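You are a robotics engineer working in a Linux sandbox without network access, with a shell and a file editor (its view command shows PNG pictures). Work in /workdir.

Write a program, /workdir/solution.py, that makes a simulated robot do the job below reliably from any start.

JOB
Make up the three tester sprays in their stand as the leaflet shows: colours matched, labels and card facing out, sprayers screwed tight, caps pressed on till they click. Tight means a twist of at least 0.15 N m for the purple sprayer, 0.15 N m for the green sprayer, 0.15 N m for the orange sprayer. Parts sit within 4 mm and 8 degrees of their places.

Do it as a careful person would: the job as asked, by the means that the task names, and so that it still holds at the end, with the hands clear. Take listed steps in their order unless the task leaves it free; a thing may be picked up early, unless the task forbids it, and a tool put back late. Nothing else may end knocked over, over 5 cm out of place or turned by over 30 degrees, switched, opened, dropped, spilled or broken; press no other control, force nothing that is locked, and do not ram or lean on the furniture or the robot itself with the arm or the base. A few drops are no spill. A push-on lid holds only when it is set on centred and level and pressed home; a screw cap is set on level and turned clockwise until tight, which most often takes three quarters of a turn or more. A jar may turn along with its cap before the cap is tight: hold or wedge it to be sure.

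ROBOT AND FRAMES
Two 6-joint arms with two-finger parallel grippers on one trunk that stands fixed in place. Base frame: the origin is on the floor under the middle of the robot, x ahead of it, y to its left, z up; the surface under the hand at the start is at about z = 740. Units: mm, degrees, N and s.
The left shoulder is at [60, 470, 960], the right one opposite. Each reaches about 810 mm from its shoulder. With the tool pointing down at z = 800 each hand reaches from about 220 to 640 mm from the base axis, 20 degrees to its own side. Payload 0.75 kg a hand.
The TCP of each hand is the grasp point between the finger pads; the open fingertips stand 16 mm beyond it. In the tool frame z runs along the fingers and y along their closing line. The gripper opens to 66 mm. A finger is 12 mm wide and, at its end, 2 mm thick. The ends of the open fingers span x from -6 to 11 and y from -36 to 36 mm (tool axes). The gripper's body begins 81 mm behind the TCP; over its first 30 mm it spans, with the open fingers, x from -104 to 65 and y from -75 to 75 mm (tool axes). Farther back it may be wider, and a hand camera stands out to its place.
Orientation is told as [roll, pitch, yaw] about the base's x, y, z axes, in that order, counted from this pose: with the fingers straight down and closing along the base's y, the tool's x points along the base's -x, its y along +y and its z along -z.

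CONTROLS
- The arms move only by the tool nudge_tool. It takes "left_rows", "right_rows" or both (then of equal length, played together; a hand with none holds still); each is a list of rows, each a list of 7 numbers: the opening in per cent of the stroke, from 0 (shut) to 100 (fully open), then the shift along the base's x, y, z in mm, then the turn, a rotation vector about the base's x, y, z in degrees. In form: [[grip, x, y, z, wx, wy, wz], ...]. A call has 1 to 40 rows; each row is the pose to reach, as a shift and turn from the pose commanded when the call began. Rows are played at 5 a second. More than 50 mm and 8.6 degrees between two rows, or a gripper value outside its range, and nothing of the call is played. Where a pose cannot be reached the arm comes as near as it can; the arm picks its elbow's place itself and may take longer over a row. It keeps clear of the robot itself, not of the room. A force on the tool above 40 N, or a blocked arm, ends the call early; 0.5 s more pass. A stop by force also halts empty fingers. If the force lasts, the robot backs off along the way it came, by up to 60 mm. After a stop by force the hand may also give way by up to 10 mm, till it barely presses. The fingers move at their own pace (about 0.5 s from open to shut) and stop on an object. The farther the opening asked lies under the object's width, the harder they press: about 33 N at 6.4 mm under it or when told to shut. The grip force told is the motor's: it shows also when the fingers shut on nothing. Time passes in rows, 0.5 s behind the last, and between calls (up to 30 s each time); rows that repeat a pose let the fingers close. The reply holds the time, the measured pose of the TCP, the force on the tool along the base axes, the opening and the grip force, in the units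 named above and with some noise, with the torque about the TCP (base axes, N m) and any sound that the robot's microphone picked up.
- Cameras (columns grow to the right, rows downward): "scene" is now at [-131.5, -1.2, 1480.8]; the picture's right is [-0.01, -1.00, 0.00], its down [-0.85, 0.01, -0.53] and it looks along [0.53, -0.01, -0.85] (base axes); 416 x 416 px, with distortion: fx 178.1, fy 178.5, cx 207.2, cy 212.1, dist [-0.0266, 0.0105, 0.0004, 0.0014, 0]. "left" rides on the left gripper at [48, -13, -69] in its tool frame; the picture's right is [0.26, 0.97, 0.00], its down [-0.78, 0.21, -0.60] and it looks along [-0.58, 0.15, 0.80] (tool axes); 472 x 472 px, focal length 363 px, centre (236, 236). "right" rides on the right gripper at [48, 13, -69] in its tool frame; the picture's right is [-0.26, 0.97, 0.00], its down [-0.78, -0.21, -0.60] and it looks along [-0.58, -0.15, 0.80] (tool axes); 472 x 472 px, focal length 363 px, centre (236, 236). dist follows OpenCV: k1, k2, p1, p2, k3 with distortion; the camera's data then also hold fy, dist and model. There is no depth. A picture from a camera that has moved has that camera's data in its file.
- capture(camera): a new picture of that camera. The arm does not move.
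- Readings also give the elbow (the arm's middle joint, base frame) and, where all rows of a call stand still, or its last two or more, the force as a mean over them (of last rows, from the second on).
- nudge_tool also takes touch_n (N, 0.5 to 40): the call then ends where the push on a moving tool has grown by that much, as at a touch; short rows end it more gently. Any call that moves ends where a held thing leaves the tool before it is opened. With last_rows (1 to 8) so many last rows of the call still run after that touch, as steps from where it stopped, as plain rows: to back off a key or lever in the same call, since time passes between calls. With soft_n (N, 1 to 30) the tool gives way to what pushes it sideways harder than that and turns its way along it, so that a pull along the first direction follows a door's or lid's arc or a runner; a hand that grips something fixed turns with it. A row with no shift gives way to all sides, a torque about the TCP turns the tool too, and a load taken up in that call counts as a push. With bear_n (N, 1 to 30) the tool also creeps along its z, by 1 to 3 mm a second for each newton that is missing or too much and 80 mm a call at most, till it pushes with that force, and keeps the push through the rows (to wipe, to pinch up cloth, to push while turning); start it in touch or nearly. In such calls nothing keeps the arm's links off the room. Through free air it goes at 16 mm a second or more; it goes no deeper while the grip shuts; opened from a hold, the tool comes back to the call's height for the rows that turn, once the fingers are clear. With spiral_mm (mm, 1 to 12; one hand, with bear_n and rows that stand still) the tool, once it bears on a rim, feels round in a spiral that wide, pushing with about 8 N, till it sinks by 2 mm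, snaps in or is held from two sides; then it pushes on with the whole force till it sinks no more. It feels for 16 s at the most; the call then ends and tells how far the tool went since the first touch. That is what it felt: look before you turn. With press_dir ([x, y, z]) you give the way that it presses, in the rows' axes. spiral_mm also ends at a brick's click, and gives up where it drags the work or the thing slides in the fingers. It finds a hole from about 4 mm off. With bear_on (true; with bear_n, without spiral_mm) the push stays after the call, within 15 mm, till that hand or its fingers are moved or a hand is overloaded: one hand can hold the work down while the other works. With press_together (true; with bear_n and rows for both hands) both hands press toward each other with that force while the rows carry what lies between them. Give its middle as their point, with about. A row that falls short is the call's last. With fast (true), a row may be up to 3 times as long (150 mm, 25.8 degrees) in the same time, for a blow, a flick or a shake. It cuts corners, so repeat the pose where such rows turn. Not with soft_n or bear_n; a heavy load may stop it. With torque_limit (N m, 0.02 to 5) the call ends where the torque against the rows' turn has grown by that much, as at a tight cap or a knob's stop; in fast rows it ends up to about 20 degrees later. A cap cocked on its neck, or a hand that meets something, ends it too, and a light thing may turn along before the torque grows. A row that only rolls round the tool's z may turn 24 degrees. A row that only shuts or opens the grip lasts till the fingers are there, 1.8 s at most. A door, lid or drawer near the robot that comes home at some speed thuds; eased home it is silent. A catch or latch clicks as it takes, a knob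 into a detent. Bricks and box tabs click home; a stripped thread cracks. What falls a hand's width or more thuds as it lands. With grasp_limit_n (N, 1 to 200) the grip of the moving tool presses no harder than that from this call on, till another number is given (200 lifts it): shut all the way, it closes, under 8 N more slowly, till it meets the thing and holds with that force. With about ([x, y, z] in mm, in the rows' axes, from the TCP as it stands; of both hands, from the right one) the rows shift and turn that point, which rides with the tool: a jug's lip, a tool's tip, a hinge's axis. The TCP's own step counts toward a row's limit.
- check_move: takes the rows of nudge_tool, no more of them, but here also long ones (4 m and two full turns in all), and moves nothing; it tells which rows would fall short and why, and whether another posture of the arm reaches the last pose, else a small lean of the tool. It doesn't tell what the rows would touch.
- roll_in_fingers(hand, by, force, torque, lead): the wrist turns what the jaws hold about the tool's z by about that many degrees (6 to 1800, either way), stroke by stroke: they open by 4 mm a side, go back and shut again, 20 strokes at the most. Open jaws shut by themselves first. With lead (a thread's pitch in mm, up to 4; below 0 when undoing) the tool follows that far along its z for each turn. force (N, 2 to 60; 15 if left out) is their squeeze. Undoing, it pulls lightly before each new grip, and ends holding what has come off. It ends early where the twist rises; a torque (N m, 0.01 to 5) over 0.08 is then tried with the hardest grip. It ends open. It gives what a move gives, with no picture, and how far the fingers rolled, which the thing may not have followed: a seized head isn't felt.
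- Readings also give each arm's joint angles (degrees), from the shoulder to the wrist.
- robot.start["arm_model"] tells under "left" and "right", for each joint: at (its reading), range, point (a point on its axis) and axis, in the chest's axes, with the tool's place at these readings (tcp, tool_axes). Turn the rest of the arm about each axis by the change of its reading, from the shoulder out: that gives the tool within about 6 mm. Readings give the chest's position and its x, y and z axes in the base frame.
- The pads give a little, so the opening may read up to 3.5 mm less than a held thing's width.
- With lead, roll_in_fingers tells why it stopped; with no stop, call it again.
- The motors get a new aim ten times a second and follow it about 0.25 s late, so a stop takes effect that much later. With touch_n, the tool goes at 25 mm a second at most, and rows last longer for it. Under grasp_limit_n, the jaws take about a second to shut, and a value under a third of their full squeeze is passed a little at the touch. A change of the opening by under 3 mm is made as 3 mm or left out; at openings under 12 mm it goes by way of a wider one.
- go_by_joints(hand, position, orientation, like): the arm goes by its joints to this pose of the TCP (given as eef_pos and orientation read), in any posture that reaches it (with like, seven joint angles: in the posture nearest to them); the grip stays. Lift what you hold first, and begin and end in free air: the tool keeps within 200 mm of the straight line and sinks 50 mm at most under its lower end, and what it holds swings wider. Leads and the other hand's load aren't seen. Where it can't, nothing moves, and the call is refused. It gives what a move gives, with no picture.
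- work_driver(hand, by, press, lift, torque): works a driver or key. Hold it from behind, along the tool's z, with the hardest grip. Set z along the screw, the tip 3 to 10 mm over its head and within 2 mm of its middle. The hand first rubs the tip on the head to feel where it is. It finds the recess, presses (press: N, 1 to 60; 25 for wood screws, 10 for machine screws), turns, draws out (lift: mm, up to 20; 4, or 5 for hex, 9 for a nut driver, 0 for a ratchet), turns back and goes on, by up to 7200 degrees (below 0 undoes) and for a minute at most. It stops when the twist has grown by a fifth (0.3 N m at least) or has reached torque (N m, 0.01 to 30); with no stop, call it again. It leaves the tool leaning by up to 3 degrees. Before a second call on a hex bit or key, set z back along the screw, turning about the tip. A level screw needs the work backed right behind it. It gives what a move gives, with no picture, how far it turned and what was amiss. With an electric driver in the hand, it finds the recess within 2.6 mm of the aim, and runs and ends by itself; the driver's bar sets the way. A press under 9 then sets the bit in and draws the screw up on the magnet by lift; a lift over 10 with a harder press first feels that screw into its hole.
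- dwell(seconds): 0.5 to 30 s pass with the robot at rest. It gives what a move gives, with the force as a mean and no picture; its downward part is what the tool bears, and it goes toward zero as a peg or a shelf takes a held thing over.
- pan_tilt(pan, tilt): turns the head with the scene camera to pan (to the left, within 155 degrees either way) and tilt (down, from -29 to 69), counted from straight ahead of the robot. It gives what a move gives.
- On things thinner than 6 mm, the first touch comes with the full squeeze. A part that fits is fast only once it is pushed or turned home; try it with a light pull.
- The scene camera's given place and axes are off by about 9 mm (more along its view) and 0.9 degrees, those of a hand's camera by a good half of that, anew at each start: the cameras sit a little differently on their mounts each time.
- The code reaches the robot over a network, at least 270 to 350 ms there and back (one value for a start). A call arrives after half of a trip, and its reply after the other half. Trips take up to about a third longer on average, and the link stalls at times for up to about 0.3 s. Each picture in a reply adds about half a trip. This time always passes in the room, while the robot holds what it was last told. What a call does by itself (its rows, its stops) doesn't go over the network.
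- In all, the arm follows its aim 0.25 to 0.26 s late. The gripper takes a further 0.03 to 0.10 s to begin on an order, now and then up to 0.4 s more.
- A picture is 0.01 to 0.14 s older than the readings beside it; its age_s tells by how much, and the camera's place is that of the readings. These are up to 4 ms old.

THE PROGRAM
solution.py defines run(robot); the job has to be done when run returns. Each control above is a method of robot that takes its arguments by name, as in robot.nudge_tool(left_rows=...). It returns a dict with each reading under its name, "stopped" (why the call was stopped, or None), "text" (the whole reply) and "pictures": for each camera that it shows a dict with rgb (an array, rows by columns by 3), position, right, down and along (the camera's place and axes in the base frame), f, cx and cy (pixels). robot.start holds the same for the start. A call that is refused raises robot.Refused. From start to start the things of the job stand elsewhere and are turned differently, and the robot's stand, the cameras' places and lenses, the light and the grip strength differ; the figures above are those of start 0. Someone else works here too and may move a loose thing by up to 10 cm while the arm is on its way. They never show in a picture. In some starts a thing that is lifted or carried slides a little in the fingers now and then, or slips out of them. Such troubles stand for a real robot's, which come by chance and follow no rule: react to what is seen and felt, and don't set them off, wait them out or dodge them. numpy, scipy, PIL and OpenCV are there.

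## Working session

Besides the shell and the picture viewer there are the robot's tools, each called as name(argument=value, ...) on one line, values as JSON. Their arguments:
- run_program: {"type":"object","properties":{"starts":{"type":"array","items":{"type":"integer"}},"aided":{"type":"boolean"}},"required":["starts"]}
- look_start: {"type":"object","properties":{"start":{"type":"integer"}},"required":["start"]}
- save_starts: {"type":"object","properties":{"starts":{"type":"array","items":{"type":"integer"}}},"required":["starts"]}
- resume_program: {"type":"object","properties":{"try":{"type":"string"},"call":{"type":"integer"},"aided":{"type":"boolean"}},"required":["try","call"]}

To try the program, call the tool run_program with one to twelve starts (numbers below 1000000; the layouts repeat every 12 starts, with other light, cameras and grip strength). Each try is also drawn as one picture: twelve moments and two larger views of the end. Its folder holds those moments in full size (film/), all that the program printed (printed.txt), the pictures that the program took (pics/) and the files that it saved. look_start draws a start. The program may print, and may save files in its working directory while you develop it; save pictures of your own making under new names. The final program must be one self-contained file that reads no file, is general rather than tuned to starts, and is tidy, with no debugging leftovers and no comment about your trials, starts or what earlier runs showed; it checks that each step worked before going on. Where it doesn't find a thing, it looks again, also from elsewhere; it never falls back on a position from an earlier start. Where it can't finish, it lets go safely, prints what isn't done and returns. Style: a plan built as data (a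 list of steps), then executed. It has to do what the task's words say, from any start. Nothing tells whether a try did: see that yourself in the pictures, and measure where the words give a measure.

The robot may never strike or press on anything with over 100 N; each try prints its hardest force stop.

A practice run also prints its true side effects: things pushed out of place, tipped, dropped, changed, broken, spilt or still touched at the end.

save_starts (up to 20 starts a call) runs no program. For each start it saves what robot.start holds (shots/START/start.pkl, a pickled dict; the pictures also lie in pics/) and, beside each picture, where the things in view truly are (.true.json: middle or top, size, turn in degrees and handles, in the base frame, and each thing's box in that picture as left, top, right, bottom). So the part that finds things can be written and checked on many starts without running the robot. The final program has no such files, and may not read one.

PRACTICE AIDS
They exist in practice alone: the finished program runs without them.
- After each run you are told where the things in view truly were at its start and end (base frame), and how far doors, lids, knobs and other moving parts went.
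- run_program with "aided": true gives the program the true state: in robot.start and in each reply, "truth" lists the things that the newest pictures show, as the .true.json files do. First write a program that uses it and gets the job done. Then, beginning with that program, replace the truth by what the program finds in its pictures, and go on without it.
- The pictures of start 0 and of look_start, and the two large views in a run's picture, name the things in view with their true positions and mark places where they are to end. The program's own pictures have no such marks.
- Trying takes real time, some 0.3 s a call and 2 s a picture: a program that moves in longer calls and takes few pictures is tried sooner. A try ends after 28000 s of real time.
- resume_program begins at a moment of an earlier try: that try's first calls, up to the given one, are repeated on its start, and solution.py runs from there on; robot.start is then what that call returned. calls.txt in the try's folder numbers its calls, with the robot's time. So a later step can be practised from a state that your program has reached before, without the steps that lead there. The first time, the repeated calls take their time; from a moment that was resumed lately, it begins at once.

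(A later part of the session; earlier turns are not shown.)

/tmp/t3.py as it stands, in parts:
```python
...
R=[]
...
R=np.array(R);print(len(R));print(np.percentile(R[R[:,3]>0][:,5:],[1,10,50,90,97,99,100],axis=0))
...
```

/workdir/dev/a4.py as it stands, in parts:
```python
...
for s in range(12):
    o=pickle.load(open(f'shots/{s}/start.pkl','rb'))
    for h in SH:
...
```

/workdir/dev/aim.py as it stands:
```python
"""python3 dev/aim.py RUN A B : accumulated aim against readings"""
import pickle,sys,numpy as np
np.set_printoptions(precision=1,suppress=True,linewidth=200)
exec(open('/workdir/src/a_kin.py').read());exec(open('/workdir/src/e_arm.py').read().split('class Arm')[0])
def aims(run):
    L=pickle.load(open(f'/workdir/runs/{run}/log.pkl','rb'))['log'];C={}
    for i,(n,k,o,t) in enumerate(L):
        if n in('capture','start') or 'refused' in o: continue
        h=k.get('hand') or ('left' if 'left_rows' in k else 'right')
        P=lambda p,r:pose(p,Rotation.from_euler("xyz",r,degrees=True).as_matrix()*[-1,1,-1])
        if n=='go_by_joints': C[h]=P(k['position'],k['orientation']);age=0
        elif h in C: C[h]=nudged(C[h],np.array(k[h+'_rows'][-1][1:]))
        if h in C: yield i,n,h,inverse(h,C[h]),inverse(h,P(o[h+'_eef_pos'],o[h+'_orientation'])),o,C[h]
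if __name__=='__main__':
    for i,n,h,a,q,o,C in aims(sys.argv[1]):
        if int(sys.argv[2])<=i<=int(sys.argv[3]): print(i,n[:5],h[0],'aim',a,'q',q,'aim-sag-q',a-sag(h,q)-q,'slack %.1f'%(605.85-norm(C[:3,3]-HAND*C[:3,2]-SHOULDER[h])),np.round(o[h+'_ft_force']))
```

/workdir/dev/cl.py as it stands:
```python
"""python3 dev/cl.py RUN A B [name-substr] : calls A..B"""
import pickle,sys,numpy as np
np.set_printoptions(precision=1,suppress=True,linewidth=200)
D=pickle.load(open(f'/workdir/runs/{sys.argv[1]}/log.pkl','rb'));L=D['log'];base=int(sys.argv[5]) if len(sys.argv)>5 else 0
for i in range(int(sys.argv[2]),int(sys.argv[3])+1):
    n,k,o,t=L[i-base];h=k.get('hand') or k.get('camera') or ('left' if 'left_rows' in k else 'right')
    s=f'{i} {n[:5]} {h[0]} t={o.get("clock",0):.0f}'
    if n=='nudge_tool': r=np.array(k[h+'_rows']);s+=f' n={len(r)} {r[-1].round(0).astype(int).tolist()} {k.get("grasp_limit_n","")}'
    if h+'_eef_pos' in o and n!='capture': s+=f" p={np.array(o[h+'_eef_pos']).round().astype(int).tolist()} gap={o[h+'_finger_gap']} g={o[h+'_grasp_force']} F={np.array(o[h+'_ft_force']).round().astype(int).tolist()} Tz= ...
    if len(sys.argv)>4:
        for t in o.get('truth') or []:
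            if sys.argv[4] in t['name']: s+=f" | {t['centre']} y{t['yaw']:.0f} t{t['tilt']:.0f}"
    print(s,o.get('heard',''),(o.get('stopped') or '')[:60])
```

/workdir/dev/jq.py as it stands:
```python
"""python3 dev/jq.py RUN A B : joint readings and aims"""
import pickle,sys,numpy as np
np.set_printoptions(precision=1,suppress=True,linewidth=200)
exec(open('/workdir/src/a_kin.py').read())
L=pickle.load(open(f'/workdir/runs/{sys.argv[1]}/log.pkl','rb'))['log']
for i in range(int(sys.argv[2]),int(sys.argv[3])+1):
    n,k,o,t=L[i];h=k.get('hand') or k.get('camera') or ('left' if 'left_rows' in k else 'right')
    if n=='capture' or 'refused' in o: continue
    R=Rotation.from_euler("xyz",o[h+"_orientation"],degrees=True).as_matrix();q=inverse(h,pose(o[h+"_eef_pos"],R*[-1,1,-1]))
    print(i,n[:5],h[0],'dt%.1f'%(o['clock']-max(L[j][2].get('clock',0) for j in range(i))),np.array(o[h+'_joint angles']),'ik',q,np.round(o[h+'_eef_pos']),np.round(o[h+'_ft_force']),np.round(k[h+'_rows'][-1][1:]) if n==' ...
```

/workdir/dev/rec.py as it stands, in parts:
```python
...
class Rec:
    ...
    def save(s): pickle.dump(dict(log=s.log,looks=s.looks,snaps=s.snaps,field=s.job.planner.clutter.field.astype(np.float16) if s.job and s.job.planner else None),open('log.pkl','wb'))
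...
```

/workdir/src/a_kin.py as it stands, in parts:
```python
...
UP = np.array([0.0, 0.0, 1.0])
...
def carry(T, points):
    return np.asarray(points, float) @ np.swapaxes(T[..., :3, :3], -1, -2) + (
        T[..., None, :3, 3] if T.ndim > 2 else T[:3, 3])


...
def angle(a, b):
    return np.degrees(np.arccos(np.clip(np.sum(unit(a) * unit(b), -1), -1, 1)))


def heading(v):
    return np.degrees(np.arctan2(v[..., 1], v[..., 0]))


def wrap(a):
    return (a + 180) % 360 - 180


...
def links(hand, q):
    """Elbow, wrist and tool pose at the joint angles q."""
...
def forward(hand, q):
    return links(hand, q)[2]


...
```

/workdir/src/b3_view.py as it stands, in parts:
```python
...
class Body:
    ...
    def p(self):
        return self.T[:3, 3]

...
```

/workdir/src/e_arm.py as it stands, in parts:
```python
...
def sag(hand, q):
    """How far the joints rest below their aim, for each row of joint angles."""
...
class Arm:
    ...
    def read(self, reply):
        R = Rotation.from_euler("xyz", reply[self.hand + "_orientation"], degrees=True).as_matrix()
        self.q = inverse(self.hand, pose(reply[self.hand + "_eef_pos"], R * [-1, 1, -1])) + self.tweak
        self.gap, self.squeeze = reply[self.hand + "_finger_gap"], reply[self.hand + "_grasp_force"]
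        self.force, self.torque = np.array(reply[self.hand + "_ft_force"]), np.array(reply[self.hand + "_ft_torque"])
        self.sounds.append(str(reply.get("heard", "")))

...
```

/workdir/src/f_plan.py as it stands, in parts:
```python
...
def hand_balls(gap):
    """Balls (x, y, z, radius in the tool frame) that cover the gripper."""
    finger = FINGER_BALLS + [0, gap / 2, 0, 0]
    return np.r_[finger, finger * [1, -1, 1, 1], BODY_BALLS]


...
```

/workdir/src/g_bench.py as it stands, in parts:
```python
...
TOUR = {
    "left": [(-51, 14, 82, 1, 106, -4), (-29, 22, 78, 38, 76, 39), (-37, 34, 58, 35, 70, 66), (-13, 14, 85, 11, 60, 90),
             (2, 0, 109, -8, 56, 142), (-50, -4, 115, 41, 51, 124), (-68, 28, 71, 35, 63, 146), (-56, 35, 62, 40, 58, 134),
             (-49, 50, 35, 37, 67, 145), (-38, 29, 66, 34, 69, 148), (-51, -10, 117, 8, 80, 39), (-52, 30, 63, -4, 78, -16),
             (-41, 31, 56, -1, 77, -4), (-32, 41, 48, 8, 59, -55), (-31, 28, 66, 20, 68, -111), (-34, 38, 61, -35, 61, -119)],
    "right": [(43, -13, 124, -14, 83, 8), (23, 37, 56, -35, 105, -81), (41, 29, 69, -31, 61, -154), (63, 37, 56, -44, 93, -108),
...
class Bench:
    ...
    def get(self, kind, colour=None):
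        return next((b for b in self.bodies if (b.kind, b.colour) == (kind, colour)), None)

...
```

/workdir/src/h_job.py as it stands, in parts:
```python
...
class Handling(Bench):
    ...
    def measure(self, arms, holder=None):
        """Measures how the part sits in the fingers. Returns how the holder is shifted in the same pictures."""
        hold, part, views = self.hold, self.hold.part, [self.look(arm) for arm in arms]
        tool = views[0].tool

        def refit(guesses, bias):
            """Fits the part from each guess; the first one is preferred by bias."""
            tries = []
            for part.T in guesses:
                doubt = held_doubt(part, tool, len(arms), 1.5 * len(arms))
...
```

View /workdir/m.png

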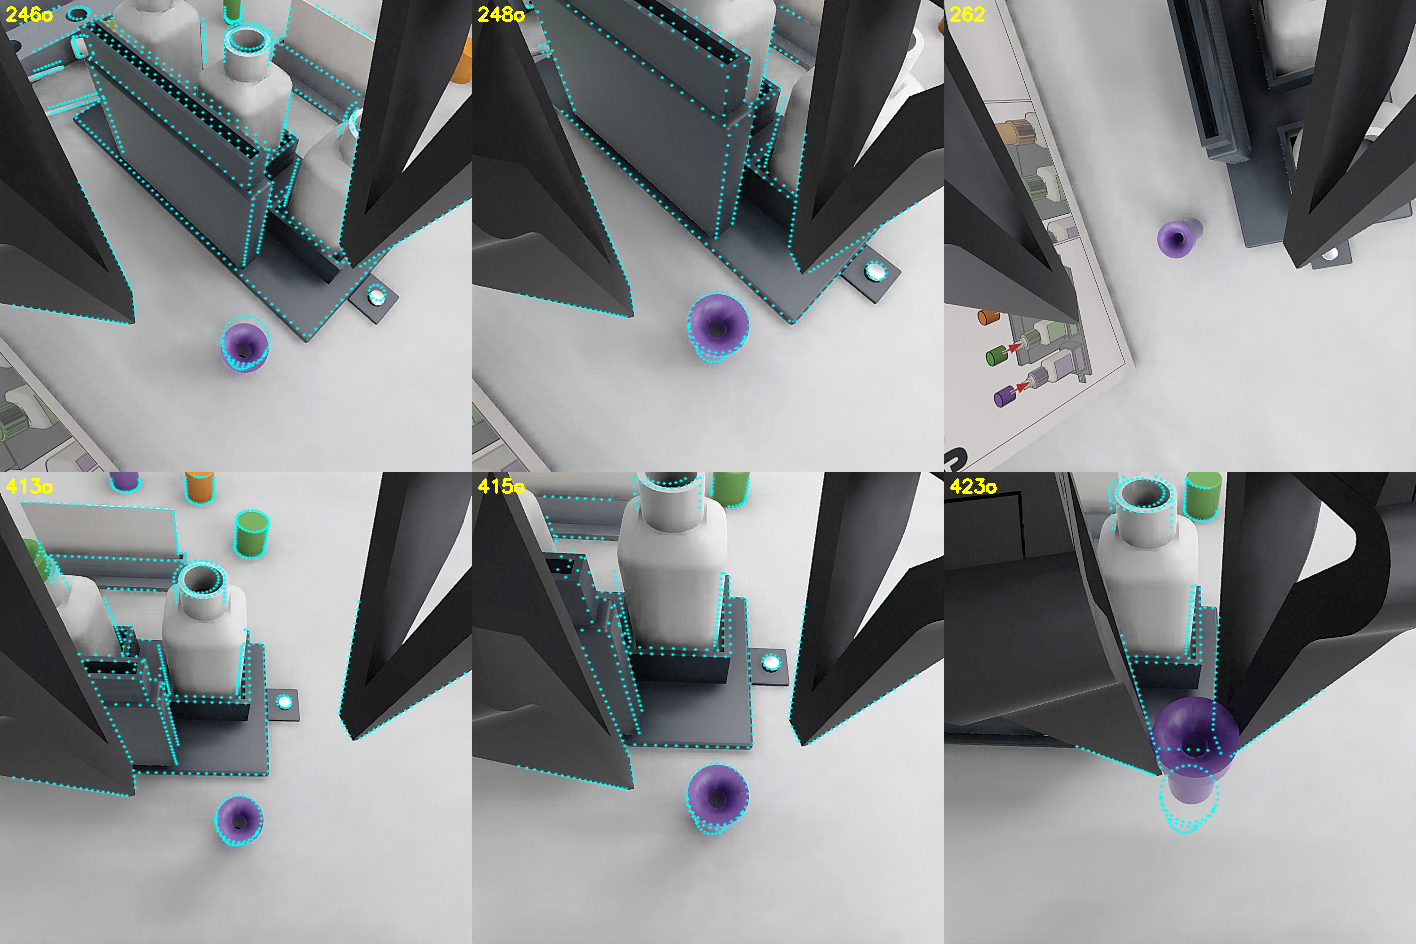

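```bash
cd /workdir; cat > t.py <<'EOF'
import pickle,numpy as np,cv2
ims=[]
for s in (0,4,6,9):
    S=pickle.load(open(f'shots/{s}/start.pkl','rb'));p=S['pictures']['scene']
    K=np.array([[p['f'],0,p['cx']],[0,p.get('fy',p['f']),p['cy']],[0,0,1.]]);R=np.array([p['right'],p['down'],p['along']],float);e=np.array(p['position'],float)
    xs,ys=np.meshgrid(np.arange(1000,100,-1.5),np.arange(-100,-900,-1.5),indexing='ij')
    P=np.stack([xs,ys,xs*0+740],-1).reshape(-1,3)
    uv=cv2.projectPoints((P-e)@R.T,np.zeros(3),np.zeros(3),K,np.array(p['dist'],float))[0].reshape(*xs.shape,2).astype(np.float32)
    im=cv2.remap(np.ascontiguousarray(p['rgb'][...,::-1]),uv[...,0],uv[...,1],cv2.INTER_CUBIC)
    for y in (-500,-600,-700,-800): c=int((-100-y)/1.5);im[::6,c]=(0,0,255);cv2.putText(im,str(y),(c-20,15),0,.4,(0,0,255))
    for x in (900,800): r=int((1000-x)/1.5);im[r,::6]=(0,0,255)
    ims.append(im)
cv2.imwrite('m.png',np.vstack([np.hstack(ims[:2]),np.hstack(ims[2:])]))
EOF
python3 t.py; python3 - <<'EOF'
import json,glob
for s in range(12):
    seen={}
    for f in glob.glob(f'/workdir/shots/{s}/**/*.true.json',recursive=True):
        d=json.load(open(f)); d=d if isinstance(d,list) else d.get('things',d)
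        for t in d: seen[t['name']]=t
    t=min((t for t in seen.values() if 'centre' in t),key=lambda t:t['centre'][1]);print(s,t['name'],t['centre'],end='; ')
EOF
```

```text
0 green sprayer [507.0, -419.0, 756.0]; 1 orange scent cartridge [611.0, -398.0, 762.0]; 2 orange scent cartridge [509.0, -390.0, 762.0]; 3 orange scent cartridge [301.0, -273.0, 762.0]; 4 green scent cartridge [600.0, -317.0, 762.0]; 5 green sprayer [586.0, -352.0, 793.0]; 6 green sprayer [408.0, -320.0, 756.0]; 7 orange scent cartridge [659.0, -439.0, 762.0]; 8 purple sprayer [590.0, -373.0, 756.0]; 9 orange sprayer [677.0, -332.0, 756.0]; 10 green scent cartridge [426.0, -418.0, 762.0]; 11 purple sprayer [482.0, -547.0, 756.0]; 
```

View /workdir/m.png

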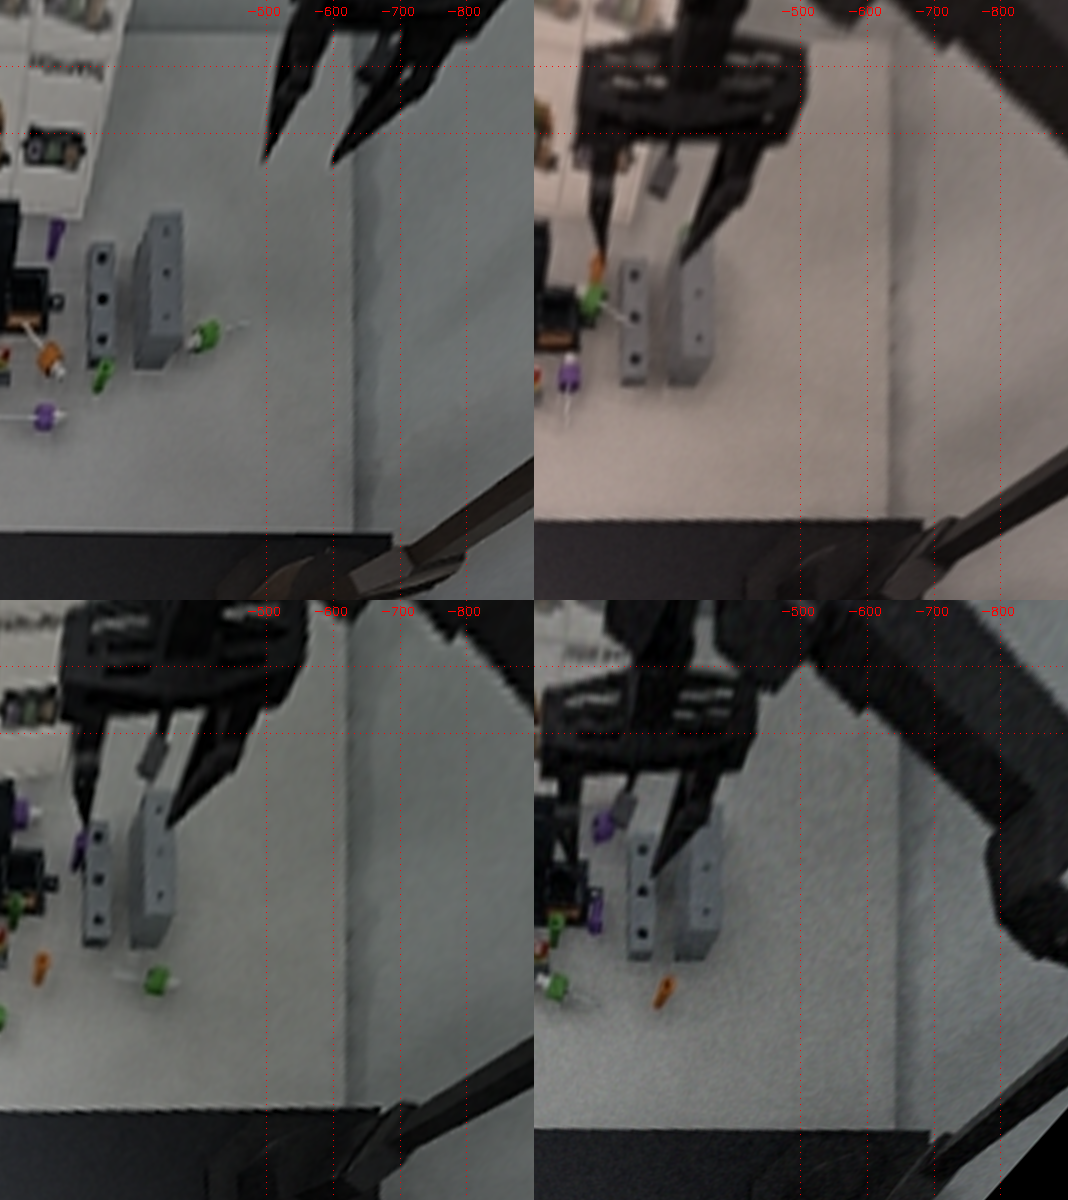

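```bash
cd /workdir; cat > t.py <<'EOF'
exec(open('dev/ld.py').read())
def ymin(q):
    e,w,T=links('right',np.array(q,float));b=hand_balls(66);return np.round([e[1],w[1],(carry(T,b[:,:3])[:,1]-b[:,3]).min()])
for q in [(-6.4,19.1,96.2,-39.5,59.8,-30.4),(-23.8,20.6,92.6,67.3,61.7,-75.9),(61.7,-36.2,148.7,22,48,95.9),(61.6,-36.3,145.2,18.6,56.2,97.4),(-21.9,32.4,89.6,48.6,89.1,104.1)]: print('hit',ymin(q))
for q in TOUR['right']: print(q,ymin(q))
for f in sorted(glob.glob('runs/025*/log.pkl')+glob.glob('runs/020*/log.pkl')):
    L=pickle.load(open(f,'rb'))['log'];Y=[]
    for i,(n,k,o,t) in enumerate(L):
        if i>66 and 'right_joint angles' in o: Y.append(ymin(np.delete(o['right_joint angles'],2)))
    print(f.split('/')[1],np.min(Y,0),np.argmin(Y,0)+67,end=' | ')
EOF
python3 t.py
```

```text
hit [-487. -517. -664.]
hit [-535. -646. -689.]
hit [-584. -340. -382.]
hit [-584. -334. -383.]
hit [-549. -644. -686.]
(43, -13, 124, -14, 83, 8) [-476. -285. -398.]
(23, 37, 56, -35, 105, -81) [-381. -264. -409.]
(41, 29, 69, -31, 61, -154) [-340. -146. -234.]
(63, 37, 56, -44, 93, -108) [-267.    0. -121.]
(63, 30, 70, -7, 109, 2) [-290.  -27. -154.]
(44, 33, 58, -17, 83, 7) [-322. -113. -199.]
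(12, 29, 66, 37, 72, 95) [-429. -367. -409.]
(30, 48, 45, 30, 52, 141) [-339. -189. -231.]
(5, 40, 52, 25, 64, 159) [-449. -423. -465.]
(-8, 42, 48, 36, 66, 143) [-504. -546. -588.]
(-15, 26, 73, 26, 61, 133) [-518. -595. -642.]
(19, 1, 112, 35, 56, 110) [-449. -359. -407.]
(1, -5, 115, 28, 69, 77) [-469. -465. -530.]
(-5, 20, 83, 6, 101, -13) [-484. -509. -574.]
020_start84 [-475. -471. -551.] [780 705 368] | 020_start85 [-474. -478. -551.] [406 406 117] | 020_start86 [-479. -487. -551.] [487 486 177] | 020_start87 [-472. -470. -550.] [823 206 206] | 020_start88 [-512. -472. -551.] [  87 1099  161] | 020_start89 [-474. -477. -551.] [730 730  82] | 020_start90 [-549. -644. -686.] [471 471 471] | 020_start91 [-498. -530. -572.] [158 158 158] | 020_start92 [-470. -469. -549.] [112 119 119] | 020_start93 [-527. -591. -633.] [506 506 506] | 020_start94 [-525. -585. -627.] [141 141 141] | 020_start95 [-516. -561. -634.] [414 411 411] | 025_start100 [-497. -524. -567.] [293 293 293] | 025_start101 [-480. -488. -550.] [559 559  85] | 025_start102 [-584. -646. -688.] [ 649 1144 1144] | 025_start103 [-540. -621. -663.] [198 198 198] | 025_start104 [-515. -561. -604.] [242 242 242] | 025_start105 [-495. -471. -551.] [148  90  90] | 025_start106 [-525. -585. -627.] [145 145 145] | 025_start107 [-514. -559. -633.] [310 309 309] | 025_start96 [-476. -482. -551.] [ 92  92 806] | 025_start97 [-473. -476. -551.] [272 561 209] | 025_start98 [-483. -494. -550.] [467 467  67] | 025_start99 [-472. -471. -551.] [900 199 189] | 
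```

```bash
cd /workdir; cat > t.py <<'EOF'
import glob
exec(open('dev/aim.py').read().split("if __name__")[0])
R=[]
for f in sorted(glob.glob('runs/025*/log.pkl')+glob.glob('runs/020*/log.pkl')):
    run=f.split('/')[1]
    for i,n,h,a,q,o,C in aims(run):
        if n=='nudge_tool' and not o.get('stopped') and a[2]<60:
            e=a-sag(h,a)-q;T=forward(h,a-sag(h,a));R.append((a[2],a[1],e[1],e[2],forward(h,q)[2,3]-T[2,3],int(run.split('start')[1]),i,h=='left',a[0],q[1]))
R=np.array(R);np.save('/tmp/R.npy',R)
for lo,hi in ((10,22),(22,24),(24,26),(26,28),(28,30),(30,33),(33,36),(36,40),(40,50),(50,60)):
    m=(R[:,0]>=lo)&(R[:,0]<hi);print(lo,hi,m.sum(),'dz pct',np.percentile(R[m,4],[2,25,50,75,98]),'elbow err',np.percentile(R[m,3],[2,50,98]))
for lo,hi in ((50,58),(58,61),(61,63),(63,65),(65,66),(66,67),(67,68),(68,69),(69,75)):
    m=(R[:,1]>=lo)&(R[:,1]<hi)&(R[:,0]>30)
    if m.any(): print('shoulder',lo,hi,m.sum(),'dz pct',np.percentile(R[m,4],[2,25,50,75,98]))
np.set_printoptions(threshold=9999)
print(R[abs(R[:,4])>18])
EOF
python3 t.py
```

```text
10 22 29 dz pct [-2.   4.9 11.6 27.6 67.8] elbow err [-4.4 -1.4  3.9]
22 24 22 dz pct [-12.8   0.5   5.2   7.7  28.3] elbow err [-3.9 -0.6  2.2]
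24 26 18 dz pct [-9.9  2.   6.   7.1 14.8] elbow err [-1.9  0.3  1.7]
26 28 54 dz pct [-11.2   0.2   6.3   7.8  16.9] elbow err [-2.7 -0.7  1.7]
28 30 113 dz pct [-12.5  -0.    5.6   7.1  18. ] elbow err [-2.1 -0.3  1.6]
30 33 225 dz pct [-12.5  -5.3   3.8   6.5  14.4] elbow err [-2.1 -0.1  1.4]
33 36 450 dz pct [-13.5  -2.9   5.2   6.7  14.7] elbow err [-2.  -0.2  1.3]
36 40 823 dz pct [-14.3  -7.1   4.3   6.9  14.5] elbow err [-1.8 -0.1  1.5]
40 50 3888 dz pct [-13.5  -6.1   3.7   6.7  15.6] elbow err [-1.5 -0.1  1.3]
50 60 4089 dz pct [-13.4  -5.7   3.    6.7  14.8] elbow err [-1.2 -0.   1.1]
shoulder 50 58 3784 dz pct [-12.9  -2.6   4.9   7.2  16. ]
shoulder 58 61 678 dz pct [-11.9  -0.9   5.3   7.2  15.7]
shoulder 61 63 212 dz pct [-12.5   3.3   6.2   7.3  17.1]
shoulder 63 65 72 dz pct [-9.9  2.8  6.3  7.6 12. ]
shoulder 65 66 7 dz pct [0.7 5.2 5.8 7.1 8.5]
shoulder 66 67 7 dz pct [-9.5 -3.9  1.6  4.4  7.2]
shoulder 67 68 4 dz pct [-5.  -2.6  2.8  7.5  7.9]
shoulder 68 69 2 dz pct [7.2 7.3 7.3 7.4 7.4]
shoulder 69 75 2 dz pct [ 6.2  7.9  9.6 11.4 13.1]
[[  57.9   50.8    1.4    0.5   19.7   84.   231.     0.    44.9   50.9]
 [  55.2   51.8    1.3    0.7   20.2   84.   251.     0.    45.2   52. ]
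 [  56.1   51.5    1.2    0.7   20.3   84.   286.     0.    45.    51.8]
 [  57.2   50.8    1.2    0.5   18.4   84.   300.     0.    45.5   51. ]
 [  57.3   50.8    1.2    0.7   19.2   84.   314.     0.    44.7   51. ]
 [  48.5   49.7    2.     0.1   25.2   84.   889.     1.   -41.8   49.2]
 [  48.3   50.9    2.7    0.7   37.    84.   890.     1.   -41.5   49.7]
 [  50.5   51.8    0.8    1.5   18.7   85.   253.     1.   -42.5   52.5]
 [  50.7   49.6    2.7    0.6   36.7   85.   848.     1.   -42.4   48.4]
 [  39.9   54.8    1.1    0.9   20.9   86.   311.     0.    45.5   55.2]
 [  46.1   54.6    1.2    0.6   18.7   86.   467.     0.    45.5   54.9]
 [  48.1   50.3    1.3    1.6   25.9   86.   932.     1.   -42.8   50.5]
 [  49.5   47.8    1.5    0.8   21.8   86.   982.     0.    39.8   47.8]
 [  21.8   61.4    2.6   -1.2   25.7   86.  1106.     0.    27.7   60.3]
 [  21.8   61.4    2.7   -1.4   21.6   86.  1108.     0.    27.1   60.1]
 [  21.8   61.4    2.5   -0.1   27.7   86.  1109.     0.    27.1   60.4]
 [  41.4   54.9    1.4    0.9   23.    86.  1178.     0.    25.4   55. ]
 [  39.8   60.7    0.9    0.9   18.3   87.   563.     1.   -56.9   61.4]
 [  40.1   61.2    1.3    1.2   25.1   87.   564.     1.   -56.8   61.4]
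 [  54.8   45.2    1.1    1.4   21.    87.   890.     0.    46.1   45.5]
 [  59.9   42.4    1.8    1.6   26.7   87.   942.     0.    41.    41.9]
 [  47.    52.5    1.1    1.    18.3   88.   293.     1.   -44.4   52.8]
 [  43.2   51.9    1.8    2.1   31.5   88.  1242.     1.   -44.7   51.6]
 [  36.7   59.1    1.1    0.9   19.7   89.   259.     0.    46.3   59.5]
 [  47.6   50.3    1.3    1.3   24.3   89.  1105.     1.   -41.7   50.5]
 [  47.3   51.5    2.3    1.3   36.1   89.  1106.     1.   -41.7   50.7]
 [  44.8   50.2    2.    -0.    22.    89.  1157.     0.    41.    49.7]
 [  44.5   51.4    2.8   -0.1   31.9   89.  1158.     0.    41.    50. ]
 [  48.8   48.     2.4   -0.1   25.2   89.  1207.     0.    36.1   46.9]
 [  43.8   52.3    1.5    1.2   25.6   90.   971.     1.   -41.2   52.3]
 [  44.5   51.7    1.7    0.1   22.8   90.   972.     1.   -40.9   51.4]
 [  54.9   49.3    1.7    0.2   23.2   91.   259.     0.    44.9   49. ]
 [  55.9   51.7    1.5    0.1   19.6   91.   275.     0.    44.9   51.7]
 [  42.4   52.     1.7    0.    20.6   91.   311.     0.    40.6   51.7]
 [  46.8   50.7    1.9    0.6   25.8   91.   861.     1.   -41.4   50.3]
 [  46.5   51.8    2.8    0.2   35.7   91.   862.     1.   -41.2   50.4]
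 [  31.4   62.6    1.8    0.    20.9   91.  1020.     0.    24.2   62.3]
 [  47.5   50.5    1.7    0.7   25.1   93.  1004.     1.   -43.6   50.2]
 [  47.4   48.7    1.2    1.    20.6   93.  1055.     0.    40.    48.9]
 [  46.8   51.2    2.7    2.2   44.6   93.  1056.     0.    40.3   49.9]
 [  50.3   46.5    1.6    0.5   19.7   93.  1108.     0.    35.2   46.3]
 [  45.8   49.5    1.7    0.6   21.7   94.   244.     0.    43.    49.2]
 [  47.2   49.8    2.2    0.9   30.5   94.   778.     1.   -45.5   49. ]
 [  58.2   51.1    1.6    0.8   22.8   95.   159.     0.    27.2   50.9]
 [  58.7   51.2    1.5    0.4   18.8   95.   174.     0.    26.3   51. ]
 [  59.6   51.4    1.5    0.3   18.2   95.   185.     0.    25.    51.3]
 [  59.6   51.8    1.3    0.6   19.5   95.   198.     0.    25.2   51.9]
 [  52.1   46.4    2.1    1.2   28.3   95.   976.     0.    39.8   45.6]
 [  48.    48.3    1.4    1.4   21.2   95.  1162.     0.    28.    48.3]
 [  21.7   65.5    3.6    0.4   38.2  100.   316.     0.    15.7   63.4]
 [  21.4   65.7    5.2    4.3   74.5  100.   363.     0.    15.5   62. ]
 [  21.7   68.5    5.7    0.9   62.6  100.   375.     0.    16.2   64.2]
 [  44.2   50.7    1.5    1.1   23.6  100.   947.     1.   -44.9   50.7]
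 [  46.3   53.5   -1.2   -0.5  -18.5  101.   219.     0.    49.6   56.3]
 [  46.    51.3    2.     0.4   26.1  101.   881.     1.   -41.7   50.8]
 [  46.1   52.5    3.2    0.2   40.3  101.   882.     1.   -41.9   50.8]
 [  45.1   50.3    1.4    1.1   23.1  101.   933.     0.    40.9   50.3]
 [  49.5   47.     1.2    1.2   19.1  101.   981.     0.    36.4   47.2]
 [  57.    50.9    1.4    0.3   19.   102.   332.     0.    42.8   51. ]
 [  56.5   48.1    1.6    0.8   20.7  102.   984.     0.    38.5   47.9]
 [  54.    49.5    1.6    1.    21.7  102.   985.     0.    38.8   49.3]
 [  41.9   53.1    1.5    0.6   21.9  102.  1109.     1.   -40.8   53.1]
 [  28.    65.6    1.7   -0.5   18.2  103.   613.     1.   -31.6   65.4]
 [  54.    53.     1.8   -0.1   21.8  103.   623.     1.   -34.4   52.6]
 [  28.3   65.9    1.9   -0.2   23.3  103.   624.     1.   -31.5   65.5]
 [  46.4   51.     1.6    1.    26.1  103.   881.     1.   -41.5   50.9]
 [  39.1   56.8   -1.1   -0.7  -18.   104.   145.     1.   -35.    59.5]
 [  22.6   68.     3.5   -2.2   27.   104.   249.     0.    32.    65.9]
 [  22.6   68.     3.4   -1.5   29.3  104.   250.     0.    32.    66.1]
 [  20.    70.6    6.1   -3.    51.8  104.   251.     0.    32.1   66. ]
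 [  22.7   67.7    3.2   -2.2   23.1  104.   363.     0.    32.1   66.1]
 [  22.7   67.7    3.5   -2.1   26.9  104.   364.     0.    31.6   65.8]
 [  20.2   70.3    5.7   -3.6   44.3  104.   365.     0.    32.    66.1]
 [  26.1   67.8    3.4    1.6   46.3  104.   391.     0.    34.5   66. ]
 [  44.4   53.6    1.4    1.2   19.9  104.   456.     0.    39.6   53.6]
 [  37.4   57.2    1.5    0.8   18.5  104.   470.     0.    39.6   57.1]
 [  36.2   57.9    1.3    1.5   20.1  104.   499.     0.    39.8   58. ]
 [  35.8   58.2    1.1    2.    20.8  104.   527.     0.    39.8   58.5]
 [  36.7   57.5    1.2    1.6   19.2  104.   542.     0.    39.7   57.8]
 [  38.4   56.7    2.     0.1   19.5  104.   557.     0.    39.7   56.2]
 [  35.9   57.9    1.3    1.1   18.3  104.   572.     0.    39.7   58. ]
 [  29.9   65.     1.9   -0.7   18.9  105.   463.     1.   -33.5   64.6]
 [  47.5   50.7    1.8    0.7   27.   105.   909.     1.   -43.1   50.4]
 [  46.7   49.5    1.3    1.7   24.6  105.   961.     0.    40.5   49.6]
 [  47.4   48.9    1.2    1.2   21.5  105.   962.     0.    40.5   49.1]
 [  51.1   46.3    1.8    0.5   21.5  105.  1011.     0.    35.2   45.9]
 [  12.5   71.7    3.8   -3.    27.6  106.   114.     1.   -44.7   69.4]
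 [  47.1   50.3    3.3   -0.4   35.1  106.   886.     1.   -45.7   48.4]
 [  37.2   61.1   -1.1   -0.7  -18.2  107.   232.     0.    41.7   63.7]
 [  44.8   55.7    1.5    0.3   20.1  107.   844.     1.   -55.    55.7]
 [  50.8   46.4    1.8    0.6   22.   107.   862.     0.    39.6   46. ]
 [  12.6   73.6    5.1   -5.2   31.4   96.   118.     1.   -38.9   70. ]
 [  48.5   50.     2.     0.5   27.4   96.   874.     1.   -41.3   49.5]
 [  45.5   49.1    2.2   -0.5   20.1   96.   977.     0.    35.    48.4]
 [  58.2   53.     1.4    0.5   20.4   97.   632.     0.    53.    53. ]
 [  50.5   48.8    1.8    0.8   25.8   97.  1131.     1.   -43.    48.4]
 [  50.2   50.     2.7    0.7   37.7   97.  1132.     1.   -42.8   48.7]
 [  47.4   48.2    1.5    1.    21.2   97.  1230.     0.    35.    48.1]
 [  47.    50.8    1.7    0.6   25.3   98.   949.     1.   -42.9   50.6]
 [  48.3   48.6    1.5    0.8   23.3   98.  1004.     0.    40.    48.5]
 [  52.6   45.3    1.1    1.4   19.6   98.  1053.     0.    34.4   45.6]
 [  41.3   60.9    1.5    0.4   23.3   99.   656.     1.   -57.5   61. ]
 [  44.4   59.8    1.6   -0.3   19.3   99.   671.     1.   -57.5   59.7]
 [  54.3   45.8    1.7    0.8   23.7   99.   981.     0.    46.    45.5]
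 [  59.1   42.9    2.5    0.2   26.9   99.  1032.     0.    40.7   41.7]]
```

```bash
cd /workdir; f(){ awk -v a="^\\\\[$2\\\\] route" -v b="^\\\\[$3\\\\] route" '$0~a{p=1} $0~b{p=0} p' runs/025_start$1/out.txt | grep -v "down " | sed -e 's/both=0 //' -e 's/shift=\[0. 0. 0.\]//' | cut -c1-200; echo; }; f 96 105 158; f 106 99 138; f 106 181 274; f 99 143 190
```

```text
[105] route green bottle cost=7.67 hand=left lean=40.00 to=[548.6 -57.9 746. ] TRUE mine-[-1.6  2.5 -0.3] tilt 0/0.3 yaw 11/11
[111] approach green bottle score=0.88 latest=0.75 n=90 moved=[ 0.1  0.  -0.5 -0.  -0.3  0.5] TRUE mine-[-1.7  2.6 -0.7] tilt 0/0.1 yaw 11/11
[116] measure green bottle k=1 score=0.74 moved=[  2.1   1.3  -1.8 -17.2   0.1 -18.9]  gap=21.30 TRUE mine-[-2.7  2.9 -0.2] tilt 0/0.8 yaw 26/37
[121] measure green bottle k=1 score=0.83 both=[0.72, 0.65] moved=[ 2.6 -2.7 -2.3  6.1  2.1  4.2] shift=[-0.6  0.9 -0. ] gap=21.30 TRUE mine-[-0.9  2.3 -0.1] tilt 0/0.4 yaw -97/-98
Setback: the left arm cannot reach there.
[122] measure green bottle k=1 score=1.00 moved=[ 0.5  0.6 -0.6 -5.5  0.3 -5.4]  gap=21.30 TRUE mine-[-0.7  2.9 -0.1] tilt 0/0.1 yaw -97/-90
[130] measure green bottle k=1 score=0.83 moved=[-1.1 -0.3  1.8  4.7 -0.6  4.8]  gap=21.30 TRUE mine-[-0.3  2.5 -0.1] tilt 0/0.6 yaw -7/-6
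[136] measure green bottle k=0 score=0.83 moved=[ 0.3  0.1 -0.4  0.1  0.1  0.2]  gap=21.30 TRUE mine-[-1.3  3.  -0. ] tilt 0/0.2 yaw 0/-0
[140] measure green bottle k=0 score=0.84 moved=[ 0.2 -0.  -0.1 -0.   0.2 -0.1]  gap=21.30 TRUE mine-[-0.9  2.6 -0.1] tilt 0/0.1 yaw 0/0
[140] seated green bottle miss=[ 0.2  0.6 -0.1] TRUE mine-[-0.9  2.6 -0.1] tilt 0/0.1 yaw 0/0
[145] put green bottle score=0.80 off=[-0.4  1.   0.2] lean=0.17 TRUE mine-[-1.4  1.9  0.2] tilt 0/0.2 yaw 0/0
== 158 recovered t=339

[99] route green bottle cost=6.78 hand=left lean=30.00 to=[497.4 -59.6 746. ] TRUE mine-[-2.3  0.7  0.3] tilt 0/0.1 yaw 4/4
[104] approach green bottle score=0.66 latest=0.61 n=112 moved=[ 0.1  0.2 -0.6  0.1 -0.1 -0.3] TRUE mine-[-2.3  0.8 -0.3] tilt 0/0.3 yaw 4/4
[112] measure green bottle k=1 score=0.52 moved=[  1.1  -0.2  -0.5 -11.6  -0.4 -20.4]  gap=21.60 TRUE mine-[-1.5  1.4 -0.9] tilt 1/1.0 yaw 22/27
[117] measure green bottle k=0 score=0.88 both=[0.81, 0.76] moved=[ 1.5 -0.9 -1.9  2.5  0.7  3.3] shift=[ 0.7  0.4 -0. ] gap=21.60 TRUE mine-[-2.1  0.2  0.2] tilt 1/1.1 yaw -95/-94
Setback: the left arm cannot reach there.
[118] measure green bottle k=0 score=0.92 moved=[ 0.2 -0.2 -0.2 -0.4  0.  -0.8]  gap=21.60 TRUE mine-[-2.3  0.2  0.5] tilt 1/1.0 yaw -95/-93
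[119] measure green bottle k=0 score=0.93 moved=[ 0.  -0.  -0.  -0.   0.  -0.1]  gap=21.60 TRUE mine-[-2.3  0.2  0.6] tilt 1/1.0 yaw -95/-93
[120] measure green bottle k=0 score=0.93 moved=[ 0. -0. -0. -0. -0.  0.]  gap=21.60 TRUE mine-[-2.3  0.2  0.6] tilt 1/1.0 yaw -95/-93
== 132 recovered t=271
[138] locate green bottle score=0.36 TRUE mine-[-2.5  0.4 19.8] tilt 0/0.9 yaw -90/-91

[181] route green bottle cost=5.56 hand=right lean=20.00 to=[497.4 -59.6 746. ] TRUE mine-[-2.5  0.4 19.8] tilt 0/0.9 yaw -90/-91
[185] approach green bottle score=0.29 latest=0.33 n=129 moved=[ 0.1  0.   0.1 -0.2 -0.2  0. ] TRUE mine-[-2.5  0.6 19.9] tilt 0/0.8 yaw -90/-91
Setback: the green bottle is not as it was.
== 193 recovered t=398
[199] locate green bottle score=0.37 TRUE mine-[-2.7 -0.  18.4] tilt 0/0.4 yaw -90/-90
[199] route green bottle cost=5.57 hand=right lean=20.00 to=[497.4 -59.6 746. ] TRUE mine-[-2.7 -0.  18.4] tilt 0/0.4 yaw -90/-90
[204] approach green bottle score=0.29 latest=0.36 n=128 moved=[-0.1  0.1  0.1  0.1  0.4  1.5] TRUE mine-[-2.5  0.  18.5] tilt 0/0.8 yaw -90/-88
Setback: the green bottle is not as it was.
== 212 recovered t=444
[218] locate green bottle score=0.42 TRUE mine-[-3.4 -0.1 17.6] tilt 0/0.4 yaw -90/-91
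[218] route green bottle cost=5.56 hand=right lean=20.00 to=[497.4 -59.6 746. ] TRUE mine-[-3.4 -0.1 17.6] tilt 0/0.4 yaw -90/-91
[223] approach green bottle score=0.30 latest=0.32 n=128 moved=[ 0.1 -0.4  1.1 -0.4 -0.6  3. ] TRUE mine-[-3.7 -0.2 18.7] tilt 0/0.8 yaw -90/-88
Setback: the green bottle is not as it was.
== 231 recovered t=490
[237] locate green bottle score=0.41 TRUE mine-[-3.2 -0.2 16.2] tilt 0/0.7 yaw -90/-91
[237] route green bottle cost=5.57 hand=right lean=20.00 to=[497.4 -59.6 746. ] TRUE mine-[-3.2 -0.2 16.2] tilt 0/0.7 yaw -90/-91
[242] approach green bottle score=0.41 latest=0.37 n=120 moved=[ 0.2 -0.1 -7.8  0.  -0.   2.8] TRUE mine-[-3.  -0.3  8.4] tilt 0/0.8 yaw -90/-88
[249] measure green bottle k=1 score=0.82 moved=[ 1.6  1.1  8.  -0.5  0.2  0.6]  gap=21.20 TRUE mine-[-2.7 -0.   0.6] tilt 0/0.5 yaw -90/-89
[253] measure green bottle k=0 score=0.85 both=[0.78, 0.77] moved=[-0.   0.   0.2  0.1  0.1  0.4] shift=[-0.  -0.3  0.1] gap=21.20 TRUE mine-[-2.   0.2  0.6] tilt 0/0.1 yaw -91/-90
[259] measure green bottle k=0 score=0.86 both=[0.79, 0.78] moved=[0.1 0.4 0.  0.3 0.1 1.4] shift=[-0.1  0.1  0. ] gap=21.20 TRUE mine-[-3.   0.3 -0.2] tilt 0/0.3 yaw -91/-91
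[269] measure green bottle k=0 score=0.86 both=[0.79, 0.74] moved=[ 0.6  0.3 -0.2  0.1  0.5  0.9] shift=[ 0.1 -0.2 -0. ] gap=21.20 TRUE mine-[-2.3 -0.3  0.1] tilt 0/0.1 yaw -90/-91
[269] seated green bottle miss=[1.1 0.5 0.1] TRUE mine-[-2.3 -0.3  0.1] tilt 0/0.1 yaw -90/-91
[274] put green bottle score=0.83 off=[0.6 0.2 0.4] lean=0.51 TRUE mine-[-2.7  0.3  0.4] tilt 0/0.5 yaw -90/-91
== 274 place bottle 1 t=566

[143] route bottle cost=7.27 hand=left lean=40.00 to=[470. 120. 740.]
[147] approach bottle score=0.83 latest=0.67 n=79 moved=[-0.3  0.1  0.1 -0.2 -0.1 -2.2]
[154] measure bottle k=0 score=1.00 moved=[ 0.3 -0.  -0.  -0.1  0.1 -0.2]  gap=21.00
[159] measure bottle k=0 score=0.80 moved=[0.2 1.7 0.5 2.7 0.3 4.6]  gap=21.00
[163] measure bottle k=1 score=0.74 moved=[ 0.8 -1.8 -1.4 18.1  0.4 19.6]  gap=21.00
[168] measure bottle k=0 score=0.81 moved=[ 0.2  0.1 -0.1  0.4  0.3  0.6]  gap=21.00
[168] seated bottle miss=[2.2 0.1 0.5]
Setback: the left arm fell short.
== 184 recovered t=390
[190] locate bottle score=0.51
```

```bash
cd /workdir; python3 dev/jq.py 025_start99 166 176 | cut -c1-420; grep -h "fell short" runs/0[12]*/out.txt | wc -l;  python3 dev/cl.py 025_start96 111 116 lime; python3 dev/cl.py 025_start106 104 112 lime; python3 dev/jq.py 025_start106 113 121 | cut -c1-200
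```

```text
166 nudge l dt1.4 [ 53.2  44.1   0.   75.  -43.1  67.5 107.2] ik [ -53.1   44.1   75.    43.2   67.5 -107.3] [470. 134. 833.] [ 1. -2.  7.] [-0.  5. -3.  1.  1.  0.] 2 
169 nudge l dt3.9 [ 53.1  44.1   0.   75.1 -43.1  67.7 107.3] ik [ -53.2   44.2   75.1   43.2   67.7 -107.3] [470. 135. 833.] [1. 0. 0.] [ 3. -4. 12. -1. -1. -0.] 3 
170 nudge l dt1.6 [ 54.8  42.7   0.   74.7 -42.1  70.2 106.9] ik [ -54.8   42.8   74.6   42.2   70.3 -107. ] [457. 126. 847.] [ 1. -0. -1.] [-22. -16.  35.  -1.  -0.  -0.] 5 
171 go_by l dt1.2 [ 54.8  42.7   0.   74.6 -42.1  70.4 106.9] ik [ -54.8   42.7   74.6   42.2   70.4 -107. ] [456. 126. 848.] [-1.  1.  0.]  0 
172 nudge l dt1.5 [ 54.8  42.7   0.   74.6 -42.   70.6 106.9] ik [ -54.8   42.7   74.7   42.1   70.6 -107. ] [456. 127. 848.] [-1.  1. -1.] [-0.  0.  0.  0.  0.  0.] 3 
173 nudge l dt1.3 [ 54.8  42.7   0.   74.4 -41.9  70.8 106.7] ik [ -54.8   42.7   74.4   41.9   70.8 -106.7] [456. 126. 849.] [-1.  0. -1.] [-22. -16.  36.  -1.  -0.  -0.] 5 
174 go_by l dt1.1 [ 54.8  42.7   0.   74.3 -41.8  71.  106.6] ik [ -54.8   42.6   74.3   41.8   71.  -106.7] [456. 127. 849.] [-1.  1.  0.]  0 
175 nudge r dt1.5 [ 44.7  43.4   0.   61.1  18.   45.3 -99.7] ik [ 44.7  43.4  61.2  18.1  45.3 -99.8] [486.  12. 896.] [1. 2. 0.] [ 0.  1.  2.  0. -0. -0.] 3 
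176 nudge r dt1.8 [  43.6   38.1    0.    65.1   18.9   46.9 -101. ] ik [  43.6   38.1   65.    18.8   47.  -100.8] [480.  -4. 926.] [ 4.  3. -1.] [ -4. -24.  35.   0.  -1.  -0.] 5 
2
111 captu l t=0 | [613.0, 231.0, 786.0] y11 t0  
112 nudge l t=242 n=3 [79, 15, 10, -12, 0, -1, 1]  p=[602, 228, 841] gap=52.1 g=0.1 F=[-3, 3, 0] Tz=0.02 | [613.0, 231.0, 786.0] y11 t0  
113 nudge l t=243 n=3 [79, 7, 6, -11, 0, 0, 0]  p=[608, 233, 830] gap=52.1 g=0.0 F=[-4, 3, 1] Tz=0.03 | [613.0, 231.0, 786.0] y11 t0  
114 nudge l t=245 n=6 [0, -2, -3, 6, 0, -1, 0] 28 p=[609, 233, 832] gap=21.3 g=26.5 F=[-1, 1, 2] Tz=0.0 | [612.0, 229.0, 786.0] y26 t0  
115 nudge l t=247 n=5 [0, 2, -1, 58, -1, -1, 0]  p=[609, 234, 877] gap=21.3 g=25.8 F=[0, 0, -2] Tz=0.01 | [612.0, 231.0, 831.0] y26 t0  
116 captu l t=0 | [612.0, 230.0, 831.0] y26 t0  
104 captu l t=0 | [506.0, 123.0, 786.0] y4 t0  
105 nudge l t=216 n=3 [79, 13, 11, -20, 0, 0, 0]  p=[497, 121, 842] gap=52.0 g=0.1 F=[1, 0, 2] Tz=0.01 | [506.0, 123.0, 786.0] y4 t0  
106 nudge l t=217 n=2 [79, -2, -7, 16, -1, -1, -1]  p=[496, 120, 843] gap=52.0 g=0.0 F=[3, -4, -1] Tz=-0.02 | [506.0, 123.0, 786.0] y4 t0  
107 nudge l t=219 n=3 [79, 11, 7, -23, 1, 0, 1]  p=[503, 125, 832] gap=52.0 g=0.0 F=[-2, 2, 0] Tz=0.02 | [506.0, 123.0, 786.0] y4 t0  
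108 nudge l t=220 n=2 [79, -4, -2, -1, 0, 1, -1]  p=[503, 124, 833] gap=52.0 g=0.1 F=[0, 1, 0] Tz=0.03 | [506.0, 123.0, 786.0] y4 t0  
109 nudge l t=221 n=2 [79, -3, 4, -5, 1, 1, 0]  p=[501, 126, 829] gap=52.0 g=0.2 F=[1, 0, 2] Tz=0.0 | [506.0, 123.0, 786.0] y4 t0  
110 nudge l t=223 n=6 [0, 2, -2, 8, -1, -1, 0] 28 p=[502, 126, 834] gap=21.6 g=20.4 F=[-1, 1, 1] Tz=-0.03 | [503.0, 123.0, 786.0] y22 t0  
111 nudge l t=225 n=5 [0, 2, -2, 60, -1, -1, 0]  p=[502, 126, 877] gap=21.6 g=20.1 F=[0, -1, -2] Tz=0.0 | [503.0, 124.0, 830.0] y22 t1  
112 captu l t=0 | [503.0, 124.0, 831.0] y22 t1  
113 nudge l dt7.3 [ 45.1  39.9   0.   27.1  14.8  91.3 -25.8] ik [-45.1  40.   26.8 -14.9  91.4  25.7] [ 437.   19. 1090.] [-0.  1. -2.] [ -71.  -97.  210.    1.    0. -109.] 25 
114 nudge l dt3.4 [ 44.7  69.6   0.   15.6  20.9  69.2 -41.4] ik [-44.7  69.4  16.1 -20.9  69.   41.4] [501. -60. 866.] [-1.  2.  2.] [  65.  -85. -253.   -4.   -3.   -8.] 13 
115 nudge r dt5.5 [ 49.4  15.6   0.  110.2 -26.2  28.2   5.9] ik [ 49.4  15.6 110.2 -26.2  28.2   6. ] [ 400. -137.  886.] [-2. -2.  0.] [  90.  341. -171.   -4.  -33.   62.] 19 
121 nudge l dt6.0 [ 44.8  69.5   0.   15.9  20.9  69.  -41.4] ik [-44.8  68.8  17.4 -21.   68.3  41.7] [500. -60. 865.] [ 1.  0. -1.] [ 2. -2. 29. -2. -1.  0.] 3 
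```

```bash
cd /workdir; cat > t.py <<'EOF'
import pickle,glob,re
exec(open('src/a_kin.py').read())
R=[]
for f in sorted(glob.glob('runs/025*/log.pkl')+glob.glob('runs/020*/log.pkl')+glob.glob('runs/019*/log.pkl')):
    D=pickle.load(open(f,'rb'));L=D['log'];K=D['looks']
    for i,(n,k,o,t) in enumerate(L):
        if k.get('grasp_limit_n')==28:
            h='left' if 'left_rows' in k else 'right'
            if not 20<o[h+'_finger_gap']<24: continue
            nx=[l for l in K if l['call']>i][:1]
            if not nx or nx[0]['hand']!=h or nx[0]['call']>i+3: continue
            T=nx[0]['tool'];a={t['name']:t for t in L[i-1][2].get('truth') or [] if 'tester bottle' in t['name']};b={t['name']:t for t in nx[0]['truth'] or [] if 'tester bottle' in t['name']}
            for n in a:
                if n in b and b[n]['centre'][2]>a[n]['centre'][2]+20 and a[n]['tilt']<3:
                    c=heading(T[:3,1]);R.append(((c-a[n]['yaw'])%90,wrap(b[n]['yaw']-a[n]['yaw']),angle(T[:3,2],-UP),L[i+1][2][h+'_finger_gap']))
R=np.array(sorted(R));np.set_printoptions(precision=0,suppress=True,linewidth=220)
print(len(R))
for c in range(0,105,15):
    m=abs(R[:,0]-c)<=7.5;print(c,[f'{a:.0f}:{b:+.0f}(l{l:.0f})' for a,b,l,g in R[m]])
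EOF
python3 t.py
```

```text
114
0 ['1:+0(l10)', '1:+0(l0)', '1:+0(l0)', '7:+3(l43)']
15 ['9:+0(l19)', '11:+4(l46)', '12:+2(l20)', '14:+3(l21)', '14:+0(l1)', '14:+6(l20)', '15:+4(l1)', '15:+2(l11)', '15:+2(l21)', '15:+7(l20)', '16:+0(l10)', '17:+1(l10)', '17:+12(l30)', '17:+0(l29)', '18:+0(l9)']
30 ['27:+0(l0)', '28:+8(l20)', '28:-1(l20)', '29:+0(l10)', '29:+17(l21)', '29:+2(l0)', '30:+16(l10)', '30:+0(l10)', '30:+1(l10)', '30:+18(l30)', '30:+12(l40)', '30:+4(l51)', '30:+9(l20)', '30:+7(l20)', '30:+1(l0)', '30:+15(l41)', '30:+0(l10)', '31:+1(l20)', '32:+21(l20)', '32:+18(l40)', '32:+0(l40)', '33:+0(l20)', '33:-2(l10)']
45 ['41:+20(l40)', '42:+0(l40)', '42:-1(l30)', '42:+1(l31)', '42:-3(l30)', '43:-1(l31)', '43:+1(l30)', '43:-1(l31)', '43:-3(l30)', '43:+0(l0)', '43:+3(l20)', '44:+0(l20)', '44:-2(l30)', '44:-1(l31)', '44:+0(l0)', '44:+3(l30)', '44:+0(l10)', '44:+0(l10)', '44:+2(l31)', '44:+1(l31)', '45:+7(l30)', '45:-1(l30)', '45:-1(l20)', '45:-1(l41)', '45:+1(l20)', '46:+1(l20)', '46:+2(l20)', '46:+1(l21)', '47:+0(l10)', '47:+0(l10)', '47:+0(l10)', '47:-1(l10)', '47:+0(l21)', '47:+0(l11)']
60 ['55:+0(l19)', '56:+0(l19)', '56:+1(l20)', '57:-20(l30)', '58:+0(l20)', '58:-15(l30)', '58:-23(l20)', '59:+0(l21)', '60:-12(l31)', '60:+0(l31)', '60:-24(l21)', '60:-17(l31)', '60:-1(l40)', '60:-16(l30)', '60:-4(l51)', '60:+0(l1)', '60:-7(l30)', '60:-3(l61)', '60:+0(l10)', '61:-14(l30)', '61:-13(l51)', '64:+2(l10)']
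75 ['71:-6(l50)', '72:-13(l31)', '74:-3(l60)', '75:-6(l50)', '75:-8(l20)', '76:-1(l10)', '77:-8(l20)', '77:+2(l53)', '77:-1(l10)', '77:+0(l21)']
90 ['88:-1(l31)', '88:-2(l21)', '88:+0(l31)', '89:+0(l21)', '89:-1(l20)', '90:+1(l10)']
```

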